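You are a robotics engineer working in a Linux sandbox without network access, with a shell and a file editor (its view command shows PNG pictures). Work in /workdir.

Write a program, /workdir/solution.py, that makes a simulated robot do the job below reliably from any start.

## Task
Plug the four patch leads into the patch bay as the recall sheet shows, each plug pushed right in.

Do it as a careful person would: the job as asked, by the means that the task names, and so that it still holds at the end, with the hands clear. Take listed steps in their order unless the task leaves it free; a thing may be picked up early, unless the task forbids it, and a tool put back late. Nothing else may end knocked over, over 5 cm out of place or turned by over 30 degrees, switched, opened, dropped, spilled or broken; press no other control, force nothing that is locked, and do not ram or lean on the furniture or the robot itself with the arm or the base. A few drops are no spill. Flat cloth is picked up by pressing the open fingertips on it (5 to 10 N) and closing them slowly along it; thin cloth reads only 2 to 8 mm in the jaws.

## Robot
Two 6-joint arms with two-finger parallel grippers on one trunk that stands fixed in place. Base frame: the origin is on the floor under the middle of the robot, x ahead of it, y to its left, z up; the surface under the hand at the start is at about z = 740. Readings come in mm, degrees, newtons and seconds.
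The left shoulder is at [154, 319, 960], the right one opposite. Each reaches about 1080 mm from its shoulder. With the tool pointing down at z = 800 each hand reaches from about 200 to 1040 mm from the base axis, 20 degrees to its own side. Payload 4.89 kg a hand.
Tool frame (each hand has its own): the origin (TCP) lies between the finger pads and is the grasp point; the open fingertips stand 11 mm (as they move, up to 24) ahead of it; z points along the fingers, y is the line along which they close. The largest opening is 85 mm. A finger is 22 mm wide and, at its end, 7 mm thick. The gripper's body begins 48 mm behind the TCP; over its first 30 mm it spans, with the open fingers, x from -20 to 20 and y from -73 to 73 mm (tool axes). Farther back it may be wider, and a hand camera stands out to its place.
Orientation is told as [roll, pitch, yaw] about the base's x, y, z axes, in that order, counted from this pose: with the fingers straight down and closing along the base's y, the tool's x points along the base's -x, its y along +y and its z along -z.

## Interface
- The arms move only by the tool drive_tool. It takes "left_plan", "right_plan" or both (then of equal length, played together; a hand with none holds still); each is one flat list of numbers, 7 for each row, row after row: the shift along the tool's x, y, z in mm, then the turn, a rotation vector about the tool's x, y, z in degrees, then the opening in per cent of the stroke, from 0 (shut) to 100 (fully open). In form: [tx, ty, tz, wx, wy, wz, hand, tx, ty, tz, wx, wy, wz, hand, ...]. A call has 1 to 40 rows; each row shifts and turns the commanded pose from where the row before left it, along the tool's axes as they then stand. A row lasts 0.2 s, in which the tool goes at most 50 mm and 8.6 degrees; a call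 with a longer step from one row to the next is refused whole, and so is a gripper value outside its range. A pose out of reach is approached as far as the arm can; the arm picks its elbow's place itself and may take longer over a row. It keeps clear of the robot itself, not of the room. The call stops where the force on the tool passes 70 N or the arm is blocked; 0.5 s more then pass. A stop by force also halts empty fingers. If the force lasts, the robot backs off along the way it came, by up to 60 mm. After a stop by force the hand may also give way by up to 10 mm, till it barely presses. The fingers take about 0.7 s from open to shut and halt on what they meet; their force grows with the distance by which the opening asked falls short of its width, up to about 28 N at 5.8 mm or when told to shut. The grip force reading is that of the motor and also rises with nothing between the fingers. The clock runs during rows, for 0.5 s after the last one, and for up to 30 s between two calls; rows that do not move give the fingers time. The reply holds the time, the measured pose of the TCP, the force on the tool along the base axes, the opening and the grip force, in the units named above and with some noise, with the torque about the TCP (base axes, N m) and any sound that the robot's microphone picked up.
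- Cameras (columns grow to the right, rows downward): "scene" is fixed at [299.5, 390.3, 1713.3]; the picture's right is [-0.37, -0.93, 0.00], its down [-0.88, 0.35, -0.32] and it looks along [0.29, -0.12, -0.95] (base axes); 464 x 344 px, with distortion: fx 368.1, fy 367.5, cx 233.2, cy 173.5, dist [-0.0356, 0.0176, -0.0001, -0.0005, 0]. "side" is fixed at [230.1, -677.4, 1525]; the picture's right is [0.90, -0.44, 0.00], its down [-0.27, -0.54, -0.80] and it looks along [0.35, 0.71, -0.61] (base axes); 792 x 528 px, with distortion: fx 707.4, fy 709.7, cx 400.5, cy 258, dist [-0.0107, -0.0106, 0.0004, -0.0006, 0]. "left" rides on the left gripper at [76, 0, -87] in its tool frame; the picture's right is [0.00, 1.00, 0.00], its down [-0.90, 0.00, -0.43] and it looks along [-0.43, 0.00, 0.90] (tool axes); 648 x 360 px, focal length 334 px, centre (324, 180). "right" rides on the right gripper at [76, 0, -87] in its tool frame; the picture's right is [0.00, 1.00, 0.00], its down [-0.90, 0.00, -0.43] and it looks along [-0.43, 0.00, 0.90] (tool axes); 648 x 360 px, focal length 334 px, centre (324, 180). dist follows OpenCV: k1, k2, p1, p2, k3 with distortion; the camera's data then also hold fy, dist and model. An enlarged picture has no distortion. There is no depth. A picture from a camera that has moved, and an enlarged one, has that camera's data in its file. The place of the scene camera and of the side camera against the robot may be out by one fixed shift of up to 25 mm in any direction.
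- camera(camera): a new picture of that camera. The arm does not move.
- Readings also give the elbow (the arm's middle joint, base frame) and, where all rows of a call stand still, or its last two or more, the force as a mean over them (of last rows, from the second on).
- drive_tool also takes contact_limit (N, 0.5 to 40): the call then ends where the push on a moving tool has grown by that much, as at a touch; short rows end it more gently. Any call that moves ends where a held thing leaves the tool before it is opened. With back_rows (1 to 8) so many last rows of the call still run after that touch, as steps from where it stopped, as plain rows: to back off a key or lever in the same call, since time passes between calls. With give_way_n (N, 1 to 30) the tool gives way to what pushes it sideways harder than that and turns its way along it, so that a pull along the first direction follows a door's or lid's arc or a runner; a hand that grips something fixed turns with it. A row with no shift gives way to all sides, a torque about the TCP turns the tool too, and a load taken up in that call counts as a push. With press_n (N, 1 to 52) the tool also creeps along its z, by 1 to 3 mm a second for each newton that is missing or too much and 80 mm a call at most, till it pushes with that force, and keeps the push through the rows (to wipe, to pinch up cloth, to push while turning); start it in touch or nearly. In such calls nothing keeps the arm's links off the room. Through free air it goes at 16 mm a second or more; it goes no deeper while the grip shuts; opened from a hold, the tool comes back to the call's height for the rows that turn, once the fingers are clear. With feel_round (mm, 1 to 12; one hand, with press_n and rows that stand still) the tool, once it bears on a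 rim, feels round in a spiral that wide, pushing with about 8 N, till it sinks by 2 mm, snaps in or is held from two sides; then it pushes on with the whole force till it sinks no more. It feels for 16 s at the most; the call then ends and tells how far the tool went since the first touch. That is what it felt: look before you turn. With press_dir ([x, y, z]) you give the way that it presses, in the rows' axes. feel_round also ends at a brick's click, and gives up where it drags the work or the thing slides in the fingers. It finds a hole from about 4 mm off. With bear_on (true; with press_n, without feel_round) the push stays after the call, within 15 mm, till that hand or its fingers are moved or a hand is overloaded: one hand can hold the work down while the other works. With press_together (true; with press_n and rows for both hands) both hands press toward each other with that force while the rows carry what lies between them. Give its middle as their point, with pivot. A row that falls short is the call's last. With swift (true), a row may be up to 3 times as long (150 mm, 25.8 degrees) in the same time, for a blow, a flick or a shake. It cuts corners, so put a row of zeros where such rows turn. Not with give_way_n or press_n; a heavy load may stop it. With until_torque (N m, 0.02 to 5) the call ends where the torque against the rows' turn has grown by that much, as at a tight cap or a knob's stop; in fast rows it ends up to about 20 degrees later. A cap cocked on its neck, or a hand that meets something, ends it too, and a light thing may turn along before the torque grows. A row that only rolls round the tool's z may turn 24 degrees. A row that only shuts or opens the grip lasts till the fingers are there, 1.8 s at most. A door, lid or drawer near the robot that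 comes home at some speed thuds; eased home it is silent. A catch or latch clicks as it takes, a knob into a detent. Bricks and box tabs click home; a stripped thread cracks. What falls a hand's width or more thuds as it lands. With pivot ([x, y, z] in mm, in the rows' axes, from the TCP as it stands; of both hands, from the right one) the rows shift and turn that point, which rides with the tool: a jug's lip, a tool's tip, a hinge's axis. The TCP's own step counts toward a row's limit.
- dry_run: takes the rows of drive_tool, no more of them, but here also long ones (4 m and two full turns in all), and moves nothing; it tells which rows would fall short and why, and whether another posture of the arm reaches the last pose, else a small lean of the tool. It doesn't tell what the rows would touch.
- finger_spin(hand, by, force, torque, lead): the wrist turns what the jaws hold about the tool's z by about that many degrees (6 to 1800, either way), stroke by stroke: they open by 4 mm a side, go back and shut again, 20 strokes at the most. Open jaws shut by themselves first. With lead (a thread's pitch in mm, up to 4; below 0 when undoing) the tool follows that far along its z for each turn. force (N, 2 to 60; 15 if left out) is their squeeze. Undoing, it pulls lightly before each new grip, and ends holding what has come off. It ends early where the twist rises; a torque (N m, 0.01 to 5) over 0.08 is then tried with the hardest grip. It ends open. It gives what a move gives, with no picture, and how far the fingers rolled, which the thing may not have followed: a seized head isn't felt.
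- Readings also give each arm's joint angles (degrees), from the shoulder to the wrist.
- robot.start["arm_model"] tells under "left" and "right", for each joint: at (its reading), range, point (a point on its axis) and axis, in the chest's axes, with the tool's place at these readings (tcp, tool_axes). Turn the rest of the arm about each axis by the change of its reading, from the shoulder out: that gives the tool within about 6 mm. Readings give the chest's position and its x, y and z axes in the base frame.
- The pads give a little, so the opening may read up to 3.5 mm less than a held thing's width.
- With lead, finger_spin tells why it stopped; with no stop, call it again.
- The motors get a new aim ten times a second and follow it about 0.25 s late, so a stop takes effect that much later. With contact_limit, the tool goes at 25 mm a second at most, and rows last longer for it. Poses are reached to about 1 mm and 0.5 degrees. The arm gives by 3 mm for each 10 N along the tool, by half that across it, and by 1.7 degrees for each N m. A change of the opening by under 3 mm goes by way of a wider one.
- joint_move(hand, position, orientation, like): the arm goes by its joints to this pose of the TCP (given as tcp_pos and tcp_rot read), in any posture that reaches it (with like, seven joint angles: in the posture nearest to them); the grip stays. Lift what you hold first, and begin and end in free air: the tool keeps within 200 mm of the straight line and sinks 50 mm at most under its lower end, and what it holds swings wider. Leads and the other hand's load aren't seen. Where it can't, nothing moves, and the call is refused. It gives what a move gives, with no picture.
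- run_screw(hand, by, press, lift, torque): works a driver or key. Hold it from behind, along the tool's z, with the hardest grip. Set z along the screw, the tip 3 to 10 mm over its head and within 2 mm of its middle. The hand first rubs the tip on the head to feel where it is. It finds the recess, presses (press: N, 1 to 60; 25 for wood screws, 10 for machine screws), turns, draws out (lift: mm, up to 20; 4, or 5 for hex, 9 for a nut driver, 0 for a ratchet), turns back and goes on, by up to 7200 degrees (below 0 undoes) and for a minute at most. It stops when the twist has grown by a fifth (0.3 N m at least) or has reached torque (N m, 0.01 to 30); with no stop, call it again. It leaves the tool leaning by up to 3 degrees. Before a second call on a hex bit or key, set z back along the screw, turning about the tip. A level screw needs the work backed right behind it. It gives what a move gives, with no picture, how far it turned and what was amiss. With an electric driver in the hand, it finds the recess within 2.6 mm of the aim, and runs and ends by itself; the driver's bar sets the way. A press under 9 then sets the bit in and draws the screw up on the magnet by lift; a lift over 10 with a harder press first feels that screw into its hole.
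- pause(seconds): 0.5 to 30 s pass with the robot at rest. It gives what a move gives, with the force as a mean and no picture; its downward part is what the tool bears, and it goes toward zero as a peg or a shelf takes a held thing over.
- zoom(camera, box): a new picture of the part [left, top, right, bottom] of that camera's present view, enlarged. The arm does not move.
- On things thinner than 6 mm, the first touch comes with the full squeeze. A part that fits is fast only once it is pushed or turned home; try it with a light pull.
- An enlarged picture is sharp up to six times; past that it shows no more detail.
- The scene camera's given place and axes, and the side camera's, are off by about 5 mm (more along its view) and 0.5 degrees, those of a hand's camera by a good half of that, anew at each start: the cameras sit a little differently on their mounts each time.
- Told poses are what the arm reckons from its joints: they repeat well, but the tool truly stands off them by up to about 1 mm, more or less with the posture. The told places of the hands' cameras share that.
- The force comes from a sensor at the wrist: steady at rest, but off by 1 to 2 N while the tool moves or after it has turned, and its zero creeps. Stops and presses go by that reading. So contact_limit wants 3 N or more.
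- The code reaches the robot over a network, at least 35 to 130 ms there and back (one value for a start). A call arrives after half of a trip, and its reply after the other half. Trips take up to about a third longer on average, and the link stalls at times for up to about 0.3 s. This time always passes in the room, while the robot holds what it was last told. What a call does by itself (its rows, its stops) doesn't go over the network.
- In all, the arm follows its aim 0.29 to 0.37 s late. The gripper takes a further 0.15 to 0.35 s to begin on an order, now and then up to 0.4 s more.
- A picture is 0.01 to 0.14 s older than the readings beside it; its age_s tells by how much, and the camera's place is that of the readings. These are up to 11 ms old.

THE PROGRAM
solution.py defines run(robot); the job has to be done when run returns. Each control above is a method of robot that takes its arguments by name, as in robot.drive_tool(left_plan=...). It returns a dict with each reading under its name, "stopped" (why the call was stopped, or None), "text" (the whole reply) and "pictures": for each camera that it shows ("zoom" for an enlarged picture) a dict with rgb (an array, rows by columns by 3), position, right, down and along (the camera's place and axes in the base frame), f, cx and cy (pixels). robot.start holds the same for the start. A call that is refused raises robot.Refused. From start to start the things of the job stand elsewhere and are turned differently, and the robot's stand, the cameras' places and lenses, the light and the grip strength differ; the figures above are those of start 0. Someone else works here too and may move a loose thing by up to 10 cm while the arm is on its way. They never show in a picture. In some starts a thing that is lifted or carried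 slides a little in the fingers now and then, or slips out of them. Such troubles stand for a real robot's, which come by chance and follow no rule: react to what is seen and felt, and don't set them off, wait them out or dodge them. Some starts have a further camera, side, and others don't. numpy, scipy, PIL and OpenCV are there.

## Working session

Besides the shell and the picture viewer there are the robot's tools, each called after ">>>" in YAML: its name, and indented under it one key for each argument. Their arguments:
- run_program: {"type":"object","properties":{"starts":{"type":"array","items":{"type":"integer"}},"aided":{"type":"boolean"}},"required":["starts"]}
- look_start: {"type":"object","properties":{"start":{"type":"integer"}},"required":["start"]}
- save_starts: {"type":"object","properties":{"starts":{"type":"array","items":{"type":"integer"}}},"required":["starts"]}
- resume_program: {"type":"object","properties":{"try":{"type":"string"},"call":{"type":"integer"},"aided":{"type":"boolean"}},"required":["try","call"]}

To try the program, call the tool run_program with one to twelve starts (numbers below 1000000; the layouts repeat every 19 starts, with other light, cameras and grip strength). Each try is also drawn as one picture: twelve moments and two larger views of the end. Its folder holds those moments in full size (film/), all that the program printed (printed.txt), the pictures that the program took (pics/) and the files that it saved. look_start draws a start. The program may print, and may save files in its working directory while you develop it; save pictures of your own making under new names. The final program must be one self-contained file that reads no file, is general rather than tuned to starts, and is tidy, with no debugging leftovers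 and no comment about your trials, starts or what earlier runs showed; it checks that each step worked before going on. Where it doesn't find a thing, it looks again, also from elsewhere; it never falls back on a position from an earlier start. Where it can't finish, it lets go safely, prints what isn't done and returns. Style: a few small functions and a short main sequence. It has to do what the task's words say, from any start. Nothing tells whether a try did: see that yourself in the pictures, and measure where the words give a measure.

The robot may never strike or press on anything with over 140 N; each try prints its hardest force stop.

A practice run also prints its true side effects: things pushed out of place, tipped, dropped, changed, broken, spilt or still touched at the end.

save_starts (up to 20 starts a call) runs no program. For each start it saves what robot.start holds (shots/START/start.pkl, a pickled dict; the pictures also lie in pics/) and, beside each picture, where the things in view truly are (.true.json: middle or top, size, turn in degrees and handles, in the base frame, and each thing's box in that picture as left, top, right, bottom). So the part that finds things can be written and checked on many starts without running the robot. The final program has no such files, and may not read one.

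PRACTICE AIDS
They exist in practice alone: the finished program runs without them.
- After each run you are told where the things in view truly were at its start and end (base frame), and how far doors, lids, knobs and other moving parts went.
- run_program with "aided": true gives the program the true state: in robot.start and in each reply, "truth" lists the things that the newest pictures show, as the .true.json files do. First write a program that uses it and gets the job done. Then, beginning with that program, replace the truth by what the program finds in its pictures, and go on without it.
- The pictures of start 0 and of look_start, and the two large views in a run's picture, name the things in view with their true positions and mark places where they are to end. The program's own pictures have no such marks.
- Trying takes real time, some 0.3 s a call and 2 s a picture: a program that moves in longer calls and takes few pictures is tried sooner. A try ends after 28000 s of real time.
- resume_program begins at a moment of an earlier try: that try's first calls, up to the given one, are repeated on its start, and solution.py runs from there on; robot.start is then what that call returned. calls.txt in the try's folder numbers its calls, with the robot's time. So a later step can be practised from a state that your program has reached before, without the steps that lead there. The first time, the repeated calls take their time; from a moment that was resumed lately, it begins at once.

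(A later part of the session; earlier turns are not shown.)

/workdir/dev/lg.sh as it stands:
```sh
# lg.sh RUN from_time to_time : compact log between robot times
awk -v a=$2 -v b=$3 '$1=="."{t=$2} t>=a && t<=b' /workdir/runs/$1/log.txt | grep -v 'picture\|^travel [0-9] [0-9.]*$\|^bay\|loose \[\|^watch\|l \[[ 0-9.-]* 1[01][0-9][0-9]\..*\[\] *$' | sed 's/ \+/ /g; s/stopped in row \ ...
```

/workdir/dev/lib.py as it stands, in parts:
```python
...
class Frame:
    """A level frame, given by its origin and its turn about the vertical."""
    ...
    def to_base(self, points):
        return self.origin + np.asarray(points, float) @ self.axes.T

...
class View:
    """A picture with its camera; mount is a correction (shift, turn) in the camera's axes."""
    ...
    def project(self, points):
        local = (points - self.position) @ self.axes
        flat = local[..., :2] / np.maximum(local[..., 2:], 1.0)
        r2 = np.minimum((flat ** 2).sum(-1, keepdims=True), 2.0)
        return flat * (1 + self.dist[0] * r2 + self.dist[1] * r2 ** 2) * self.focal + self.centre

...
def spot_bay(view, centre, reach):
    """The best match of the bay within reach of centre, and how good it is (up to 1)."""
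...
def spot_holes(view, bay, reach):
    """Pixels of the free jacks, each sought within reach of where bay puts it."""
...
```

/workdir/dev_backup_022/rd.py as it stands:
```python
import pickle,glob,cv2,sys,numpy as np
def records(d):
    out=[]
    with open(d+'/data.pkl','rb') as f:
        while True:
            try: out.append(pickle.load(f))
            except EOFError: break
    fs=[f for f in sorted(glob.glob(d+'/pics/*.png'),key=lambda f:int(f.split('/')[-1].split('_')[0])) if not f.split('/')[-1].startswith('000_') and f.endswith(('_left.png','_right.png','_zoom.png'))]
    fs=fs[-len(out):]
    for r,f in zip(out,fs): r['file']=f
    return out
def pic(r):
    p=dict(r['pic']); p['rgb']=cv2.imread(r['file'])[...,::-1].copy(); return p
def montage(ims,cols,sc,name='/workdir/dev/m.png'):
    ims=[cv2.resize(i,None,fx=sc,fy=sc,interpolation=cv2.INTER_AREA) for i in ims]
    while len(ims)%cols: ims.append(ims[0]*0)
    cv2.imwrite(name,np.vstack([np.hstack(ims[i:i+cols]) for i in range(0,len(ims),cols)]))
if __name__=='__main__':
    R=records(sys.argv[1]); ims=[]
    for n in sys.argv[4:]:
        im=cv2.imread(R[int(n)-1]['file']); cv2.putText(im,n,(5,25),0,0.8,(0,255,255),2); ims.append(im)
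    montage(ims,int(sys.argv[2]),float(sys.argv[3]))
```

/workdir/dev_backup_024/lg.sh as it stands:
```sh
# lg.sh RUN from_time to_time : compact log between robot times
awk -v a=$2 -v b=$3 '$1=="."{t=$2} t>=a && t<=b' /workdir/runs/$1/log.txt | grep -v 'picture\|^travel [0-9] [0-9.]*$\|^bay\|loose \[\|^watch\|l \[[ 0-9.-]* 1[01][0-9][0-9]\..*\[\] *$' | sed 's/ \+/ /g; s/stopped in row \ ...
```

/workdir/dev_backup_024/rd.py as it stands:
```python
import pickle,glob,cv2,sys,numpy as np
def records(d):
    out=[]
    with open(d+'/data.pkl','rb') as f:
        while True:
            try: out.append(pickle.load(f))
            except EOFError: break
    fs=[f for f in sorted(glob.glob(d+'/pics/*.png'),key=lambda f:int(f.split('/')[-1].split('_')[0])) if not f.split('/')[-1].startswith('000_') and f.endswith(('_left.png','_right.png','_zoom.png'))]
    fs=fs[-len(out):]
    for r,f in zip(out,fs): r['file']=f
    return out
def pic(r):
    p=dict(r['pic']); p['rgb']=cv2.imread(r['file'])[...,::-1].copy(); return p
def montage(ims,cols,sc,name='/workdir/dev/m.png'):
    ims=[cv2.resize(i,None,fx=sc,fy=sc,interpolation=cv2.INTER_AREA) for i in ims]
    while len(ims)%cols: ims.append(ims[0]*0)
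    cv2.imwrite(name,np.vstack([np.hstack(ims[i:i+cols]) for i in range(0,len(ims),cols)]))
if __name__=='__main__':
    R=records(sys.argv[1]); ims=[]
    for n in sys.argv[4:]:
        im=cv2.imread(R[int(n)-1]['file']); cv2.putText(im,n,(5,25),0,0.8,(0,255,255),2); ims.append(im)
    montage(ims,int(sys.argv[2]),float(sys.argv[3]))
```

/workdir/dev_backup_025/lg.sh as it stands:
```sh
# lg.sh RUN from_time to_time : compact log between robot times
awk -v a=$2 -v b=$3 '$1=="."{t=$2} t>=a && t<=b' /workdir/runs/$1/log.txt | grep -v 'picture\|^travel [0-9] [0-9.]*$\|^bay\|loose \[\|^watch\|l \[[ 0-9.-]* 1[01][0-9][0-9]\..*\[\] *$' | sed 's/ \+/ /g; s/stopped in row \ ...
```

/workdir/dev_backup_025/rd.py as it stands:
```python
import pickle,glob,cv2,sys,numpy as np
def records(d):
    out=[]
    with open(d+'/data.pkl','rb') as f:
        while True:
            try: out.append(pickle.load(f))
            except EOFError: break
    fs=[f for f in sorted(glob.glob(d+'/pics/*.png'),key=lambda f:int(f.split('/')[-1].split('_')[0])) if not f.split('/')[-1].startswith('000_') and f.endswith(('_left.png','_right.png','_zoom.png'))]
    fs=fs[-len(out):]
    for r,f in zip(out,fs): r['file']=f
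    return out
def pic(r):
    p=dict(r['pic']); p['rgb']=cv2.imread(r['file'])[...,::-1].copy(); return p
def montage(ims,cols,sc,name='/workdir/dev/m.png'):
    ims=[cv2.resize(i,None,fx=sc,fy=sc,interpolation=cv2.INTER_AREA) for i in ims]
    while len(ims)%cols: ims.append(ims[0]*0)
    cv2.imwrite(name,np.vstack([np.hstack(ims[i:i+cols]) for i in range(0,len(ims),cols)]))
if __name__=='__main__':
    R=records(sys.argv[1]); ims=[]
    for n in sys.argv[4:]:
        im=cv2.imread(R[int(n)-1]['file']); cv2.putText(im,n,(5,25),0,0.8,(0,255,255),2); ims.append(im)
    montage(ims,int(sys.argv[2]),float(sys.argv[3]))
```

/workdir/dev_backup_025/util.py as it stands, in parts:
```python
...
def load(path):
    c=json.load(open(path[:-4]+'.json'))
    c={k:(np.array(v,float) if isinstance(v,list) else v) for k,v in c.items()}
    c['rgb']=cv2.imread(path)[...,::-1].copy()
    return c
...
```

View /workdir/dev/m.png

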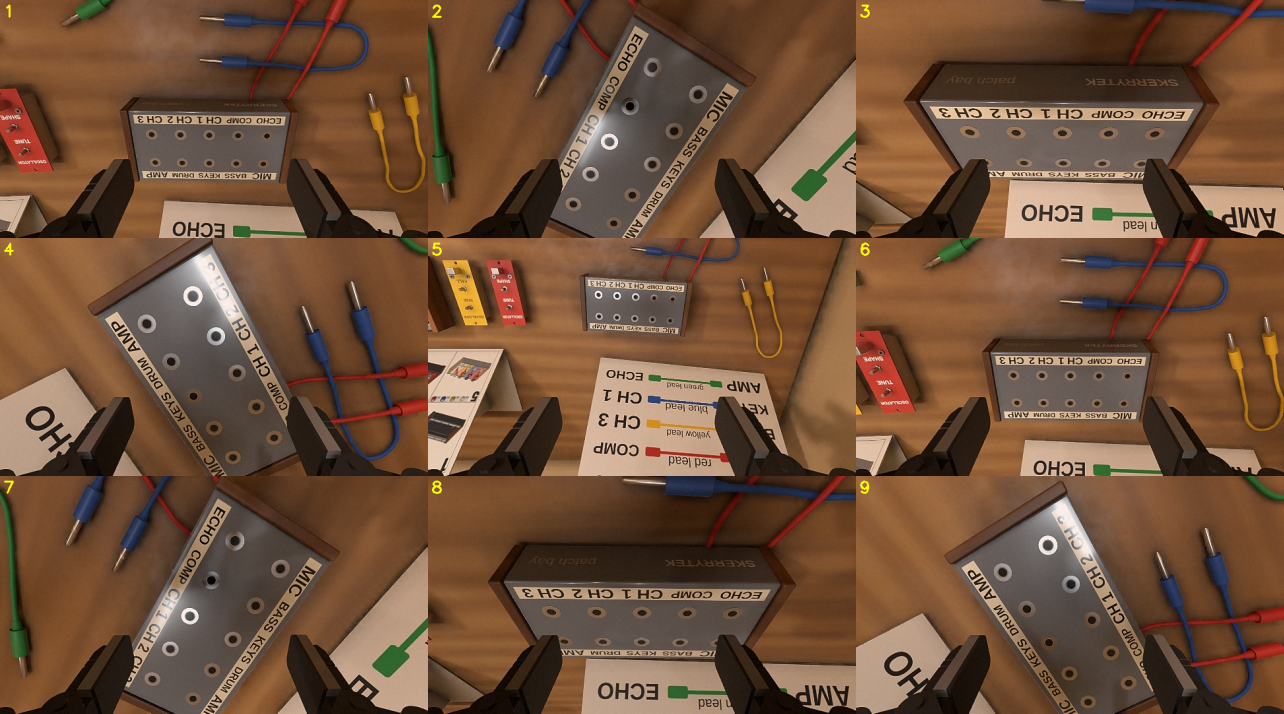

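```bash
cd /workdir/dev; cat > t32.py <<'E'
from lib import *
from rd import *
import sys
R=records(sys.argv[1])
bay=Frame([743,168,790],-3)
for r in R[:9]:
    v=View(pic(r)); near,score=spot_bay(v,bay.origin,30); h=spot_holes(v,near,5)
    print(r['n'],round(score,2),near.origin,near.yaw,len(h),sorted(h))
E
python3 t32.py ../runs/026_start43; grep -h calib ../runs/02[0-6]*/log.txt | cut -c1-150
```

```text
1 0.63 [744.9 165.9 790. ] -3.0 10 [0, 1, 2, 3, 4, 5, 6, 7, 8, 9]
2 0.57 [740.9 166.1 790. ] -3.0 10 [0, 1, 2, 3, 4, 5, 6, 7, 8, 9]
3 0.56 [744.9 165.9 790. ] -3.0 8 [1, 2, 3, 5, 6, 7, 8, 9]
4 0.45 [745.1 169.9 790. ] -3.0 10 [0, 1, 2, 3, 4, 5, 6, 7, 8, 9]
5 0.67 [744.9 165.9 790. ] -3.0 10 [0, 1, 2, 3, 4, 5, 6, 7, 8, 9]
6 0.63 [745.  167.9 790. ] -3.0 10 [0, 1, 2, 3, 4, 5, 6, 7, 8, 9]
7 0.59 [740.9 166.1 790. ] -3.0 10 [0, 1, 2, 3, 4, 5, 6, 7, 8, 9]
8 0.56 [745.  167.9 790. ] -3.0 9 [1, 2, 3, 4, 5, 6, 7, 8, 9]
9 0.44 [745.1 169.9 790. ] -3.0 10 [0, 1, 2, 3, 4, 5, 6, 7, 8, 9]
calib [757.2 232.1 788.6  -2.1   0.7  -0.5  -2.9   0.    0.2  -0.1] [10, 9, 10, 9] 0.07156424086078061 0.2790308992043462
calib [784.5 122.  789.5   6.7   0.3   0.2  -1.2  -0.   -0.2   0.2] [10, 10, 9, 10] 0.09948741847950515 0.15350945927662044
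calib [818.7 150.3 789.6  -7.8  -0.4  -0.9  -1.3   0.1   0.2  -0.1] [10, 10, 9, 10] 0.09625398555098741 0.183149483590058
calib [916.4 207.5 789.1   2.9   0.3  -0.2   4.2  -0.1  -0.    0.2] [10, 10, 9, 10] 0.08162274816882586 0.1645064078282482
calib [853.2 142.1 789.3   7.1   1.    2.4  -1.7   0.4  -0.2   0.1] [10, 10, 9, 10] 0.09755614060796347 0.163622669474711
calib [795.5 124.7 791.3   2.1  -2.8  -1.   -2.5  -0.1  -0.    0.1] [10, 10, 8, 10] 0.15888294761633404 0.2519924398483193
calib [814.6 164.2 790.1   6.1  -0.8   0.1  -2.2   0.1  -0.3  -0.1] [10, 8, 9, 10] 0.07668827374848325 0.15044543640955135
calib [851.  136.6 789.3  15.   -0.8   1.5   2.   -0.1   0.2  -0. ] [10, 9, 9, 10] 0.08665753717104963 0.3073921560720174
calib [711.9 175.9 790.3   6.   -0.9   2.8   2.6   0.1  -0.1  -0.1] [10, 10, 9, 10] 0.08766059327926712 0.13428246195613308
calib [705.8 215.  789.8  -9.1  -1.2   1.4   2.    0.1  -0.2   0.5] [10, 9, 8, 10] 0.12425044603326352 0.3408753093648661
calib [800.9 131.1 790.   11.8  -0.8   1.1   1.4  -0.1   0.2   0.1] [10, 10, 9, 10] 0.10570060433921924 0.22513583097800435
calib [887.1 119.5 789.7   2.9   3.   -1.7  -4.7   0.2  -0.1  -0.1] [10, 9, 9, 10] 0.09491022862550835 0.15743946351873403
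calib [742.1 167.7 790.5  -3.   -2.9  -0.4   5.7   0.1  -0.4  -0.4] [10, 10, 8, 7] 0.10214851163757402 0.2120302669099068
calib [757.9 251.5 790.1 -16.5  -0.2  -0.4  -5.2   0.1   0.1   0.1] [10, 10, 8, 10] 0.09703925244787115 0.3265459639441256
calib [905.8 215.6 788.5  -0.5  -1.2   0.2  -5.   -0.5   0.5  -0.2] [10, 10, 8, 6] 0.09853616630186934 0.21143011471624107
calib [717.4 197.3 789.8  11.7  -0.1   2.3  -3.3  -0.1   0.2   0. ] [10, 10, 9, 10] 0.07168256653905303 0.12832410489176835
calib [808.2 149.7 789.1  -6.1  -2.5  -1.3  -0.2   0.2   0.    0.1] [10, 9, 9, 10] 0.08026337569081932 0.1940433410597434
calib [800.9 131.2 790.1  11.7  -0.6   1.5   1.2  -0.    0.1   0.1] [10, 9, 9, 10] 0.0768019882903701 0.2264223996963943
calib [799.2 129.9 789.5  -3.1  -2.2   1.   -0.4   0.1  -0.1  -0.3] [10, 10, 9, 10] 0.07471495291756014 0.13224402092839913
calib [742.3 167.7 790.4  -2.7  -3.1  -0.3   5.8   0.   -0.3  -0.6] [10, 10, 9, 8] 0.14934016993916543 0.2892627722754336
calib [743.6 168.2 793.6  -3.1   2.5  -1.2  -2.5  -0.3   0.1  -0.8] [10, 10, 9, 10] 0.11140926121665504 0.2649332415561109
calib [906.2 214.9 790.   -0.5  -2.5  -0.6  -0.8   0.5   0.2  -0. ] [10, 10, 9, 10] 0.083567443029267 0.15619189738007885
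calib [800.1 130.6 788.5  11.9  -3.8  -3.8   1.9   0.1  -0.1  -0.1] [10, 10, 9, 10] 0.08113574009924207 0.18845133973406603
calib [768.4 240.8 789.    2.    3.6  -0.1  -0.2  -0.   -0.2  -0.1] [10, 9, 9, 10] 0.06627708137354205 0.1886970184034598
calib [888.  120.1 789.1   2.9  -0.4  -1.1   0.2   0.2   0.1  -0.1] [10, 10, 10, 10] 0.08794899108001175 0.1423233598002808
calib [800.4 130.5 790.3  11.8   1.9  -1.4  -9.5   0.2  -0.2   0.1] [10, 8, 7, 10] 0.05186061773088113 0.14230987080604532
calib [743.6 168.2 793.6  -3.1   2.5  -1.2  -2.5  -0.3   0.1  -0.8]
calib [758.5 253.3 789.4 -16.5   2.1   0.1   5.9   0.2   0.1   0.1] [10, 9, 8, 10] 0.08045914766656545 0.27714101384397205
calib [906.9 216.1 788.9  -0.3  -1.1   0.1   2.4  -0.2   0.    0.2] [10, 10, 9, 10] 0.07787398519846533 0.14723242459536384
calib [769.2 240.3 790.6   2.    2.4  -1.8   0.    0.2  -0.5   0.1] [10, 9, 9, 9] 0.10641901221741534 0.22380886348668888
calib [887.  120.5 790.    2.7  -1.2  -2.4  -3.8   0.2  -0.1   0. ] [10, 9, 9, 10] 0.04474300375468433 0.08914864207225305
calib [799.8 131.6 789.1  11.8  -1.1  -0.4  -2.1   0.2  -0.2   0.3] [10, 10, 9, 10] 0.08021527637322379 0.13064934052537622
```

```bash
cd /workdir/dev; cat sv2.py; cat surv.py; grep -n 'SURVEY' ../runs/026_start45/log.txt | sed 's/wall.*\] \[.*\]//' | cut -c1-90 | awk '{print NR-1, $0}' | head -40; python3 sv2.py 3 0.66 026_start45:0:0,2,3,4,12,13
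```

```text
# montage of survey views over several runs: sv2.py cols scale RUN:view:k,k,k ...
from surv import *
import sys
ims=[]
for a in sys.argv[3:]:
    d,v,ks=a.split(':'); R,bay,white,S=surveys('../runs/'+d)
    for k in ks.split(','):
        n=S[int(k)][int(v)]; im=cv2.imread(R[n-1]['file'])[:270,130:520].copy(); cv2.putText(im,f"{d[4:]} s{k} p{n}",(5,15),0,0.5,(0,255,255),1); ims.append(im)
montage(ims,int(sys.argv[1]),float(sys.argv[2]))
import re
from lib import *
from rd import *
def surveys(d):
    """(views, bay, truths) for each survey of a run"""
    R=records(d); L=open(d+'/log.txt').read().split('\n')
    cal=[l for l in L if l.startswith('calib')][-1]
    v=[float(x) for x in re.findall(r'-?\d+\.\d*',cal.split(']')[0])]
    bay=Frame(v[:3],v[3]); out=[]; ns=[]
    first=None
    for l in L:
        if l.startswith('   picture'): ns.append(int(l.split()[1]))
        if l.startswith('calib'): first=ns[-4]
        if l.startswith('SURVEY'): out.append(ns[-4:])
    white=label_white(View(pic(R[first-1]),R[-1]['mount']),bay)
    return R,bay,white,out
def mkview(r,white):
    v=View(pic(r),r['mount']); v.masks=colour_masks(v.rgb,white); v.clear=clear_of_fingers(v,r['position'],tool_axes(r['rpy']),r['width']); return v
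def truths(rs):
    out=[]; cen=[]
    for r in rs[::-1]:
        out+=[p for p in dbg_true(r['truth']) if all(np.linalg.norm(p.centre-q.centre)>6 for q in out)]
    for r in rs[::-1]:
        for t in r['truth']:
            if t['name'].endswith(' plug'):
                c=np.array(t['centre'])
                if all(np.linalg.norm(c-p.at(8.5))>5 for p in out): out.append(Plug(t['name'].split()[0],c+[0,0,8.5*(t['tilt']<10 or t['tilt']>170)],-UP,-1))
    return out
0 35:SURVEY  r99 r97 y89 y84 b99 b97 g100 g100 missing 0
1 94:SURVEY  r97 r97 y90 y88 b96 g100 g100 missing 0
2 141:SURVEY  r98 r95 y92 y90 b91 g99 g99 missing 0
3 181:SURVEY  r98 r82 y87 b99 missing 3
4 211:SURVEY  r99 r89 y87 b99 missing 3
5 260:SURVEY  r98 r88 y88 missing 3
6 301:SURVEY  r100 r99 y87 missing 3
7 341:SURVEY  r100 r99 y99 y83 missing 2
8 394:SURVEY  r99 r97 y88 missing 2
9 423:SURVEY  r99 r97 y89 missing 2
10 463:SURVEY  r99 r96 y87 missing 2
11 500:SURVEY  r91 y96 missing 3
12 557:SURVEY  r98 r97 y83(e23) g100 g100 missing 0
13 608:SURVEY  r98 r98 y85(e16) g99 missing 0
14 679:SURVEY  r98 r96 y99 y96 g99 missing 0
15 734:SURVEY  r98 r97 y91 g100 missing 0
16 763:SURVEY  r98 r98 y89 g100 missing 0
17 797:SURVEY  r98 r98 y86 g100 missing 0
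18 843:SURVEY  r99 r99 g100 missing 0
19 916:SURVEY  r99 r95 g99 missing 0
20 967:SURVEY  r99 g100 missing 0
21 1020:SURVEY  r98 g100 missing 0
22 1067:SURVEY  r99 g99 missing 0
```

View /workdir/dev/m.png

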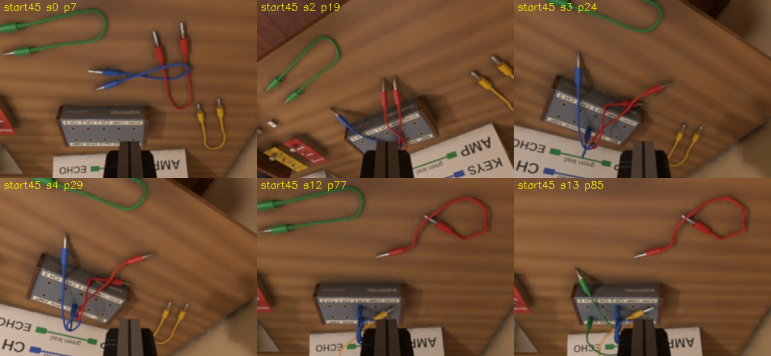

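>>> save_starts:
  starts: [1000,1001,1002,1003,1004,1005,1006,1007,1008,1009,1010,1011,1012,1013,1014,1015,1016,1017,1018,1019]

```text
shots/1000: start.pkl, pics/000_scene.true.json, pics/000_right.true.json, pics/000_left.true.json, pics/000_side.true.json
shots/1001: start.pkl, pics/000_scene.true.json, pics/000_right.true.json, pics/000_left.true.json, pics/000_side.true.json
shots/1002: start.pkl, pics/000_scene.true.json, pics/000_right.true.json, pics/000_left.true.json, pics/000_side.true.json
shots/1003: start.pkl, pics/000_scene.true.json, pics/000_right.true.json, pics/000_left.true.json, pics/000_side.true.json
shots/1004: start.pkl, pics/000_scene.true.json, pics/000_right.true.json, pics/000_left.true.json, pics/000_side.true.json
shots/1005: start.pkl, pics/000_scene.true.json, pics/000_right.true.json, pics/000_left.true.json, pics/000_side.true.json
shots/1006: start.pkl, pics/000_scene.true.json, pics/000_right.true.json, pics/000_left.true.json, pics/000_side.true.json
shots/1007: start.pkl, pics/000_scene.true.json, pics/000_right.true.json, pics/000_left.true.json, pics/000_side.true.json
shots/1008: start.pkl, pics/000_scene.true.json, pics/000_right.true.json, pics/000_left.true.json, pics/000_side.true.json
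shots/1009: start.pkl, pics/000_scene.true.json, pics/000_right.true.json, pics/000_left.true.json, pics/000_side.true.json
shots/1010: start.pkl, pics/000_scene.true.json, pics/000_right.true.json, pics/000_left.true.json, pics/000_side.true.json
shots/1011: start.pkl, pics/000_scene.true.json, pics/000_right.true.json, pics/000_left.true.json, pics/000_side.true.json
shots/1012: start.pkl, pics/000_scene.true.json, pics/000_right.true.json, pics/000_left.true.json, pics/000_side.true.json
shots/1013: start.pkl, pics/000_scene.true.json, pics/000_right.true.json, pics/000_left.true.json, pics/000_side.true.json
shots/1014: start.pkl, pics/000_scene.true.json, pics/000_right.true.json, pics/000_left.true.json, pics/000_side.true.json
shots/1015: start.pkl, pics/000_scene.true.json, pics/000_right.true.json, pics/000_left.true.json, pics/000_side.true.json
shots/1016: start.pkl, pics/000_scene.true.json, pics/000_right.true.json, pics/000_left.true.json, pics/000_side.true.json
shots/1017: start.pkl, pics/000_scene.true.json, pics/000_right.true.json, pics/000_left.true.json, pics/000_side.true.json
shots/1018: start.pkl, pics/000_scene.true.json, pics/000_right.true.json, pics/000_left.true.json, pics/000_side.true.json
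shots/1019: start.pkl, pics/000_scene.true.json, pics/000_right.true.json, pics/000_left.true.json, pics/000_side.true.json
```

```bash
cd /workdir/dev; nproc; cat > t33.py <<'E'
from lib import *
import pickle,json,glob,sys
from multiprocessing import Pool
def f(s):
    st=pickle.load(open(f'../shots/{s}/start.pkl','rb'))
    T=json.load(open(f'../shots/{s}/pics/000_scene.true.json'))
    T=T if isinstance(T,list) else T.get('things',T)
    b=[t for t in T if t['name']=='patch bay']
    v=View(st['pictures']['scene']); bay,sc=spot_bay(v,[750,200],350)
    # runner-up: paint over the bay
    p=dict(st['pictures']['scene']); rgb=p['rgb'].copy()
    poly=v.project(bay.to_base([[x,y,0] for x,y in ((-65,-120),(65,-120),(65,120),(-65,120))])).astype(np.int32)
    m=np.zeros(rgb.shape[:2],np.uint8); cv2.fillPoly(m,[poly],1); p['rgb']=cv2.inpaint(rgb,m,3,cv2.INPAINT_TELEA)
    b2,s2=spot_bay(View(p),[750,200],350)
    return f"{s} {sc:.2f} err {np.linalg.norm(bay.origin[:2]-b[0]['centre'][:2]) if b else -1:.0f} other {s2:.2f} mean {st['pictures']['scene']['rgb'].mean((0,1))}"
if __name__=='__main__':
    with Pool(4) as P:
        for l in P.map(f,list(range(19))+list(range(1000,1020))): print(l)
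E
time python3 t33.py
```

```text
2
0 0.77 err -1 other 0.41 mean [115.7  86.1  66.7]
1 0.78 err -1 other 0.35 mean [136.5 103.1  76.7]
2 0.82 err -1 other 0.41 mean [107.4  85.9  64.8]
3 0.82 err -1 other 0.35 mean [111.1  82.7  58.9]
4 0.79 err -1 other 0.48 mean [105.7  84.   65.5]
5 0.80 err -1 other 0.34 mean [116.6  89.3  67.7]
6 0.79 err -1 other 0.46 mean [110.1  86.7  66.7]
7 0.83 err -1 other 0.34 mean [111.   83.2  61.5]
8 0.84 err -1 other 0.38 mean [114.1  85.9  65.6]
9 0.78 err -1 other 0.51 mean [111.9  85.5  64.6]
10 0.81 err -1 other 0.38 mean [115.4  90.7  71.6]
11 0.82 err -1 other 0.47 mean [101.9  83.8  63.9]
12 0.84 err -1 other 0.37 mean [113.3  87.7  68.5]
13 0.76 err -1 other 0.56 mean [120.3  95.3  71.7]
14 0.83 err -1 other 0.41 mean [123.8  96.2  73. ]
15 0.76 err -1 other 0.40 mean [97.8 71.1 54. ]
16 0.79 err -1 other 0.36 mean [142.1 110.   85.9]
17 0.81 err -1 other 0.41 mean [107.9  83.6  65.2]
18 0.79 err -1 other 0.35 mean [123.9  89.6  64.3]
1000 0.82 err -1 other 0.35 mean [146.8 107.9  81. ]
1001 0.82 err -1 other 0.48 mean [120.7  88.2  64.8]
1002 0.80 err -1 other 0.42 mean [120.1  89.9  67.1]
1003 0.80 err -1 other 0.48 mean [100.   80.7  62.8]
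1004 0.81 err -1 other 0.40 mean [123.8  97.3  71.1]
1005 0.79 err -1 other 0.45 mean [111.4  88.8  69.6]
1006 0.84 err -1 other 0.34 mean [119.3  90.4  64.9]
1007 0.82 err -1 other 0.39 mean [109.9  87.2  65.8]
1008 0.84 err -1 other 0.39 mean [92.  71.  52.3]
1009 0.79 err -1 other 0.40 mean [116.3  91.7  71.5]
1010 0.82 err -1 other 0.40 mean [86.2 66.7 51.2]
1011 0.79 err -1 other 0.35 mean [145.3 110.4  85.9]
1012 0.78 err -1 other 0.45 mean [109.1  82.9  64.8]
1013 0.83 err -1 other 0.45 mean [106.6  82.4  62.8]
1014 0.86 err -1 other 0.33 mean [149.8 108.5  77.2]
1015 0.84 err -1 other 0.34 mean [117.4  90.7  66.2]
1016 0.83 err -1 other 0.44 mean [121.1  92.8  72.1]
1017 0.77 err -1 other 0.42 mean [119.8  89.5  67.1]
1018 0.81 err -1 other 0.33 mean [131.5  96.9  71. ]
1019 0.81 err -1 other 0.41 mean [116.3  96.   80.8]
real	1m20.769s
user	2m27.967s
sys	0m6.779s
```

```bash
cd /workdir/dev; python3 sv2.py 4 0.85 026_start45:0:14,15,16,17,18,19,20,21,22 026_start54:0:2,3,7; cp m.png m1.png; grep 'option' ../runs/026_start45/log.txt | tail -12 | cut -c1-130
```

```text
  option <yellow [697.1 131.  749.9] [ 67. -73. -15.] q0.99> BASS (45, 0, 0, 8.5) True False 1.08
  option <yellow [809.8 297.6 747. ] [ 90. -44.   0.] q0.96> BASS (55, 0, -8, 7.0) False True 9.98
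  option <yellow [844.  275.6 754. ] [  2.  99. -16.] q0.89> CH 3 (45, 0, -25, 14.0) False True 11.18
  option <yellow [829.7 190.  768.2] [-56.  59. -58.] q0.86> CH 3 (55, 0, -25, 8.5) True False 6.72
  option <red [750.5 298.5 747. ] [ 24. -97.  -0.] q0.99> MIC (45, 30, 0, 6.3) True False 12.06
  option <red [696.3 391.6 747. ] [-51. -86.   0.] q0.99> MIC (-30, 0, 0, 6.3) False False 15.43
  option <red [731.7 303.6 747. ] [40. 92.  0.] q0.99> MIC (45, 0, 0, 6.3) True False 11.07
  option <red [826.8 135.1 753.5] [ 58. -78. -23.] q0.95> MIC (45, 0, 25, 6.3) True False 5.86
  option <red [817.1 342.5 747.9] [-25.  96. -11.] q0.99> COMP (35, 0, 45, 14.0) False True 16.25
  option <red [931.3 289.5 804.4] [  -0.   -0. -100.] q1.00> MIC (45, 0, 8, 11.0) True False 10.18
  option <red [825.6 352.  747. ] [ -7. 100.  -0.] q0.98> COMP (0, 0, -8, 4.0) False False 24.27
  option <red [931.3 289.5 804.4] [  -0.   -0. -100.] q1.00> MIC (45, 0, 8, 11.0) True False 12.23
```

View /workdir/dev/m1.png

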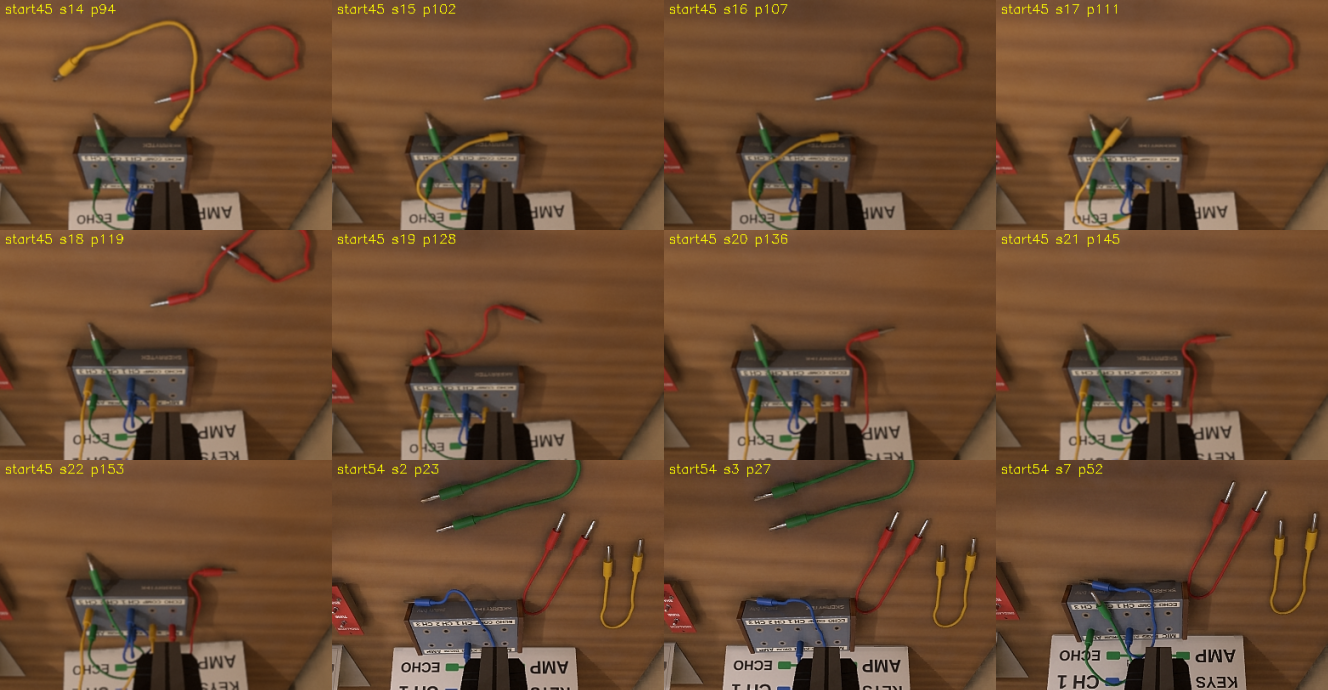

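```bash
cd /workdir; W=150 sh dev/lg.sh 026_start45 60 260 | grep -v '^SURVEY\|option\|standing' | head -75; grep -c . runs/026_start45/log.txt; grep -h -o 'arm so far: [0-9]* N' runs/026*/log.txt | sort | uniq -c; cat runs/026_start45/printed.txt | tail -5
```

```text
 . 61.4 l [751.9 254. 773.4] [-0.3 44.9 80.7] F [-0.1 -0.2 0.5] w 24.8 0.0 c 
 . 62.9 l [752.3 254. 768.5] [-0.1 45.1 80.7] F [0.2 0.3 0.7] w 24.8 0.1 c STOP 3
 . 64.4 l [752.3 253.9 768.4] [-0.1 45.1 80.7] F [0.6 0.7 0.1] w 14.0 29.8 [] 
 . 66.8 l [752.6 254. 802.7] [-0.1 45.1 80.7] F [-0.7 -1.1 -0.9] w 14.0 29.8 c 
 . 69.1 l [752.5 254. 838. ] [-0.1 45.1 80.7] F [-0.5 1.4 -0.3] w 14.0 30.0 c 
 . 77.7 l [ 752. 253.2 1029.9] [-0.1 45.1 80.7] F [ 0.1 -0.8 -0.6] w 14.0 29.6 c 
insert KEYS back [-1. 0. -0.] 0.0
 . 79.7 l [ 741.4 244.5 1030.4] [ 0.1 22.4 60.7] F [ 0.2 -0.3 -0.9] w 14.0 30.4 c 
 . 81.4 l [ 731.1 235. 1030.4] [ 0.1 0. 40.2] F [-0.5 -0.5 -1.8] w 14.0 29.7 c 
 . 83.2 l [ 720.6 226.1 1030.6] [ 0. -22.5 19.9] F [-1.5 -1.7 -1.7] w 14.0 29.8 c 
 . 92.1 l [710.2 217. 861. ] [ 0.2 -45.1 -0.5] F [-1.3 -1.2 -1.3] w 14.0 29.9 c 
held 12 az -0 pitch -6.2 tip 2.0 1.5 q0.86 | err -0.6 0.8 -1.2 y -2.1
 . 101.5 l [911.6 216.4 860. ] [ 0.2 -45.1 -0.5] F [-0.4 0.3 0.2] w 14.0 29.7 c 
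aim [-0.4 -0.1 0. ] 8
 . 103.5 l [905.6 216.2 851. ] [ 0. -51.1 -0.3] F [ 0. -0.8 -0.7] w 14.0 29.7 c 
 . 112.0 l [905.5 216.3 819.3] [ -1.3 -60. 0.7] F [ 0.1 -0.1 0. ] w 14.0 29.7 feel  it sank and bears again, or is held from two sides; the commanded 
 . 113.7 l [905.3 216.3 819.2] [ -1.3 -60.2 0.7] F [ 0.4 -0.6 1.7] w 14.0 29.6 press 
 . 115.1 l [905.5 216. 820.1] [ -1.3 -59.8 0.7] F [-0.9 0.3 -2.8] w 14.0 30.0 c STOP 4
 . 117.9 l [905.3 216.3 818.7] [ -1.5 -61.5 1. ] F [-0.8 0.6 17.5] w 14.0 29.7 press 
pressed [-0.8 0.2 -0.1] False
 . 120.2 l [905.1 216.4 818.6] [ -1.6 -61.7 1.1] F [ 0.4 0.7 -0.2] w 24.4 0.1 [] 
 . 122.8 l [872.8 216.6 826.2] [ -1.7 -59.9 1.2] F [-0.3 -0.3 0.3] w 24.4 0.2 c STOP 3
TROUBLE caught
 . 124.3 l [886.2 216.6 818.9] [ -1.7 -59.9 1.2] F [ 0.1 -0.4 0.1] w 24.8 0.2 c 
 . 126.9 l [886.2 216.5 858.7] [ -1.7 -59.9 1.2] F [-0.2 -0.6 -0.2] w 24.4 0.1 c 
 . 130.9 l [819.4 217.2 897.1] [ -1.7 -59.9 1.2] F [0.2 0.9 0.4] w 24.4 0.1 c 
 . 133.8 l [819.8 217.2 935.2] [ -1.7 -59.9 1.2] F [ 0.2 -1. -0.4] w 24.4 0.1 c 
pair [<red [756.1 260.5 753.3] [-95. 22. -24.] q0.97>, <red [768.1 272.9 751.6] [-69. 70. -20.] q0.97>]
pair [<yellow [887.4 464.3 750.6] [-93. -32. -17.] q0.00>, <yellow [889. 465.7 746.8] [-92. -38. -8.] q0.00>]
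JOB MIC <red [768.1 272.9 751.6] [-69. 70. -20.] q0.97> (45, 0, 0, 14.0) False True 7.0
 . 163.7 l [760.9 262.2 965.6] [ 0. 6.7 -20. ] F [-1. 0.9 2.9] w 30.8 0.3 [] 
 . 170.1 l [761. 262.4 836.2] [ 0. 6.7 -19.9] F [-0.1 0.3 -0.8] w 30.8 0.0 c 
 . 173.4 l [796.8 248.8 787.5] [ 0. 6.7 -19.9] F [ 0.1 -0.6 0.7] w 30.8 0.0 c 
 . 175.0 l [801.7 247.3 781.7] [ 0.2 6.4 -20.3] F [ 0.6 0.4 -0.5] w 30.8 0.0 c 
 . 176.7 l [801.7 247.4 781.7] [ 0.2 6.4 -20.3] F [ 0.9 0.5 -0.2] w 4.4 29.9 [] 
 . 179.1 l [790.9 251.4 813.7] [ 0.2 6.4 -20.3] F [-0.5 -0.3 -1.4] w 3.9 30.2 c 
 . 181.4 l [779.9 255.4 847.4] [ 0.2 6.4 -20.3] F [ 0.8 0.7 -0.9] w 3.9 29.9 c 
 . 184.4 l [781.1 255. 896. ] [ 0.2 6.4 -20.3] F [ 2.3 -1.7 -0.4] w 3.9 29.6 c STOP 5
CAUGHT [ 2.3 -1.7 -0.4]
 . 187.7 l [835.4 254.9 880.6] [ -0.1 0.1 -20.4] F [-0.2 -0.3 -1.6] w 3.9 29.7 c 
 . 193.6 l [837.6 254. 999.1] [ -0.2 0.5 -20.4] F [ 2.3 -0.5 -5. ] w 4.4 29.6 c STOP 10
 . 194.9 l [ 837.2 254.7 1001.8] [ 0. 0.1 -20.4] F [ 1.7 -0.5 -4.8] w 4.4 29.5 c STOP 2
 . 196.2 l [ 837.1 254. 1003.5] [ 0. 0.1 -20.4] F [ 2.1 -1.6 -5.1] w 4.4 29.8 c STOP 2
 . 197.4 l [ 836.9 254.2 1004.2] [ 0. 0.1 -20.4] F [ 2.7 -0.6 -4.8] w 4.4 29.2 c STOP 2
 . 198.6 l [ 837.5 254.6 1005.1] [ 0. 0.1 -20.4] F [ 1.9 -1.8 -5.2] w 4.4 29.8 c STOP 1
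 . 199.8 l [ 837.2 254.1 1005.6] [ 0. 0.1 -20.4] F [ 2.2 0. -5.9] w 4.4 29.7 c STOP 1
 . 201.0 l [ 837.3 254.2 1006.7] [ 0. 0.1 -20.4] F [ 2.5 -1.6 -4.5] w 4.4 29.5 c STOP 1
 . 202.2 l [ 837.4 254.1 1007.7] [ 0. 0.1 -20.4] F [ 2.5 -1. -5.4] w 4.4 29.7 c STOP 1
 . 203.5 l [ 836.8 254.2 1008.2] [ 0. 0.1 -20.4] F [ 3. -0.4 -4.8] w 4.4 30.0 c STOP 1
 . 204.7 l [ 837. 254.4 1008.7] [ 0. 0.1 -20.4] F [ 2. -0.2 -6. ] w 4.4 29.6 c STOP 1
 . 205.9 l [ 836.6 254.1 1009.1] [ 0. 0.1 -20.4] F [ 1.5 -0.9 -6.2] w 4.4 29.6 c STOP 1
 . 207.1 l [ 837.4 254.1 1009.6] [ 0. 0.2 -20.4] F [ 3.7 -2.4 -5.4] w 4.4 29.5 c STOP 1
TROUBLE the lead is caught or was lost
 . 215.9 l [836.2 254.7 817. ] [ 0. 0. -20.4] F [ 0.6 0.7 -0.7] w 4.4 29.8 c STOP 21
 . 217.4 l [836.1 254.6 817.2] [ 0. 0. -20.4] F [-0.1 0.1 -0.8] w 25.3 0.1 [] 
 . 220.8 l [835.9 254.4 877.4] [ 0. 0. -20.4] F [-0.5 0.6 0.6] w 25.3 0.1 c 
 . 223.7 l [836.2 254.6 921.5] [ 0. 0. -20.4] F [ 0.6 -0.6 0.1] w 25.3 0.0 c 
JOB MIC <red [810.7 284.4 764.8] [-83. 26. -50.] q0.98> (45, 0, 8, 11.0) True False 0.2
 . 242.8 l [787.2 303.5 968.6] [ -7. 14.2 -23. ] F [0.5 0.1 0.5] w 24.8 0.0 [] 
 . 248.9 l [786.7 304.7 844.4] [ -7.3 14.7 -23. ] F [-0.3 -0.3 0.7] w 24.8 0.1 c 
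close look <red [810.7 284.4 764.8] [-83. 26. -50.] q0.98> -> <red [810. 284.6 764.7] [-83. 26. -50.] q0.99> 0.99176747 true <red [808.8 284.5 764.8] 
 . 252.7 l [813. 287. 791.2] [ -7. 14.3 -23. ] F [ 0. 0.1 -0.2] w 24.8 0.0 c 
 . 254.2 l [817. 284.5 783.8] [ -7.3 14.8 -23. ] F [ 0.3 -0.7 0.9] w 24.8 0.2 c 
 . 255.9 l [817.1 284.6 783.9] [ -7.3 14.8 -23. ] F [ 0.5 -0.6 1.3] w 14.0 29.8 [] 
 . 258.3 l [809.5 289.8 817.5] [ -7.3 14.8 -23. ] F [ 0. 0.8 -1.9] w 14.0 29.3 c 
1070
Not done: no plug is home in COMP, ECHO
```

```bash
cd /workdir; for r in 026_start25 026_start54 026_start45 026_start56 026_start71; do echo $r; grep 'pressed.*False\|pushed\|JOB push' runs/$r/log.txt | tr '\n' ';' | sed 's/ \+/ /g'; echo; done; grep -B9 'TROUBLE no entry' runs/026_start25/log.txt runs/026_start71/log.txt runs/026_start45/log.txt -h | grep -v 'picture\|^watch\|^travel' | sed 's/ \+/ /g; s/stopped in row \([0-9]*\) (left hand): the force on the tool changed.*/STOP \1/; s/\[.contact_limit.\]/c/; s/\[.press_n., .press_dir.\]/press/; s/\[.press_n., .press_dir., .feel_round.\]/feel/' | cut -c1-210
```

```text
026_start25
pressed [-2. 1.9 6.2] False;JOB push home BASS 0.1;pushed [0.3 0.5 3. ] 8.5 False;JOB push home BASS 0.2;pushed [-0.4 0.5 4.9] 7.5 False;JOB push home BASS 0.3;pushed [ 0.3 -0. -0.5] 8.5 True;pressed [-2.5 0.8 9.3] False;JOB push home CH 3 0.0;pushed [ 0.3 -0.7 1.1] 8.2 True;
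026_start54
JOB push home KEYS 0.2;pushed [ 0.3 0.1 -0. ] 8.4 True;JOB push home KEYS 0.1;pushed [ 0.4 -0.2 1.9] 7.7 False;JOB push home KEYS 0.1;pushed [ 1. -0.3 0.2] 7.9 True;pressed [-2. 0.1 7.1] False;JOB push home CH 1 0.0;pushed [-0.9 -0.4 1. ] 7.7 True;
026_start45
pressed [-0.8 0.2 -0.1] False;JOB push home KEYS 0.2;pushed [-0.7 0.4 -1.2] 8.1 True;JOB push home CH 1 0.1;pushed [-0.1 -0.6 -0.2] 8.1 True;pressed [-0.4 0.1 2.3] False;JOB push home BASS 0.1;pushed [ 0.2 -0.6 -0.7] 8.1 True;
026_start56
pressed [-2.4 -0.8 3.8] False;JOB push home MIC 0.0;pushed [ 0.3 -0.2 -1.1] 8.0 True;
026_start71

insert ECHO back [-0.9 0.4 -0. ] 0.12
 . 1049.7 l [639. 290.6 856. ] [-10.3 -27.1 -14.5] F [-0.8 -0.3 -2.1] w 13.6 29.5 c 
 . 1054.5 l [655.8 382. 861.3] [ 0.4 -55.4 -26.7] F [ 0.1 -0.2 -2.4] w 13.6 29.9 c 
held 110 az -27 pitch -2.4 tip 2.0 1.9 q0.94 | err 0.5 -0.7 -0.7 y -1.1
 . 1060.0 l [744.9 337.2 859.9] [ 0.4 -55.4 -26.7] F [-0.2 0.5 0. ] w 13.6 29.1 c 
TROUBLE no entry
 . 1065.1 l [655.6 382. 861. ] [ -0.1 -54.8 -26.3] F [ 0.8 -0.8 -0.5] w 13.6 29.7 c 
insert ECHO back [-0.9 0.4 -0. ] 1.12
 . 1066.4 l [655.6 382.2 861.8] [ 0.1 -57.5 -26.9] F [ 0.3 -0.9 -0.9] w 13.6 29.8 c 
held 112 az -27 pitch -0.7 tip 0.6 0.0 q0.95 | err 0.6 -1.1 -0.7 y 0.0
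 . 1071.9 l [744.2 336.9 862.5] [ 0. -57.5 -26.9] F [-0.8 0. 0.5] w 13.6 29.9 c 
TROUBLE no entry
 . 1076.9 l [655.3 381.2 862.1] [ -0.6 -57.3 -25.8] F [ 0.7 -0.5 -0.3] w 13.6 30.2 c 
insert ECHO back [-0.9 0.4 -0. ] 2.12
 . 1078.2 l [655.3 382.7 861.8] [ 0.2 -58. -27.1] F [ 0.1 -1. -0.6] w 13.6 30.4 c 
held 114 az -27 pitch -0.2 tip 0.1 -0.3 q0.95 | err 1.8 -1.6 -0.3 y 1.0
 . 1083.5 l [743.9 337.9 862. ] [ 0.1 -58.1 -27. ] F [-0.1 0.2 -0.4] w 13.6 29.4 c 
TROUBLE no entry
--
 . 1025.9 l [674.7 130.5 850.2] [ 0.2 -2.6 -3.2] F [-0.9 -0.3 -0.7] w 14.0 37.3 c 
 . 1028.2 l [660.3 166.2 855.8] [ -0.2 -31.9 -0.5] F [-0.7 -0.6 -0.8] w 14.0 38.3 c 
 . 1030.6 l [649.1 195.3 859.9] [ -0.1 -55. 1.6] F [-0.9 -0.8 -0.5] w 14.0 37.6 c 
held 97 az 2 pitch -8.2 tip 3.6 1.0 q0.70 | err 1.4 -1.4 -1.3 y -1.6
 . 1036.2 l [747.9 198.8 860.1] [ -0.2 -55. 1.6] F [-0.1 0.1 -0.6] w 14.0 38.2 c 
TROUBLE no entry
--
held 75 az -21 pitch -0.1 tip 0.1 0.1 q0.89 
 . 968.8 l [910.3 297.1 873.8] [ 0.4 -38.7 -20.9] F [-0.3 0.3 0.1] w 14.0 29.8 c 
aim [ 0.2 -0.2 0. ] 4
 . 970.3 l [911.3 296.5 864.6] [ -0.2 -38.9 -20. ] F [ 1.2 -0.3 0.2] w 14.0 30.1 c 
 . 979.2 l [912.7 295.6 814.7] [ 0.1 -39.9 -20.3] F [0. 0.9 3.2] w 0.0 19.8 feel stopped in row 5 (left hand): it sank and bears again, or is held from two sides; the commanded pose is now the measured one ['th
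 . 981.0 l [912.7 295.6 814.7] [ 0.1 -39.8 -20.2] F [1.3 0.4 0.6] w 0.0 23.9 press 
 . 984.2 l [911.9 296.9 873.8] [ 0.1 -39.8 -20.2] F [-0.5 0.3 -0.7] w 0.0 23.8 c 
TROUBLE no entry
--
held 91 az -30 pitch -0.4 tip 0.4 0.2 q1.00 
 . 1165.8 l [909.6 263.3 862.3] [ 0.5 -46.7 -30.6] F [-0.8 0.6 0.5] w 14.0 30.2 c 
aim [ 1.3 -0.9 0. ] 4
 . 1167.4 l [910.3 265.1 852.2] [ -0.1 -47.5 -30.6] F [-0.3 0.8 -0.3] w 14.0 29.8 c 
 . 1175.9 l [915.1 263.3 843.6] [ 2.1 -56.5 -30.8] F [ 0.7 -0.5 1.3] w 14.0 29.9 feel stopped in row 5 (left hand): it sank and bears again, or is held from two sides; the commanded pose is now the measured one
 . 1177.7 l [915.1 263.4 843.7] [ 1.9 -56.4 -30.7] F [ 0.9 -1.1 0. ] w 14.0 29.4 press 
 . 1179.6 l [914.7 262.8 853.5] [ 1.9 -56.3 -30.7] F [-0.6 1.4 -0.3] w 14.0 30.1 c 
 . 1181.0 l [909.9 264.9 861.6] [ 1.9 -56.3 -30.7] F [ 0.1 0.7 -0.3] w 14.0 30.3 c 
TROUBLE no entry
--
held 125 az 10 pitch -0.3 tip 0.1 0.2 q0.70 | err -1.7 2.2 -1.7 y -0.5
 . 1569.7 l [910.9 286.9 864.5] [ 0.1 -45.7 9.5] F [-0.4 -0.6 -0.5] w 13.6 29.5 c 
aim [ 2. -0.5 0. ] 3
 . 1571.1 l [911.1 286.1 857.9] [ 0.1 -45.7 9.5] F [ 0.9 -0.6 0.5] w 13.6 29.8 c 
 . 1588.7 l [912.7 280.5 850.2] [ 0. -46.2 8.8] F [3.6 1.1 7. ] w 14.0 29.6 feel ['the left tool went since the first touch: [1.0, -5.7, -5.7]']
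 . 1590.4 l [911.3 279.4 851. ] [ 0. -45.5 8.7] F [ 0.2 -0.6 0.6] w 14.0 29.6 press 
 . 1592.3 l [911.5 279.5 861.2] [ -0.1 -45.6 8.7] F [-0.4 0.2 -0.9] w 14.0 29.8 c 
 . 1593.7 l [911.1 286.4 865.5] [ -0.1 -45.6 8.7] F [ 0.1 -0.8 -0.2] w 14.0 30.0 c 
TROUBLE no entry
```

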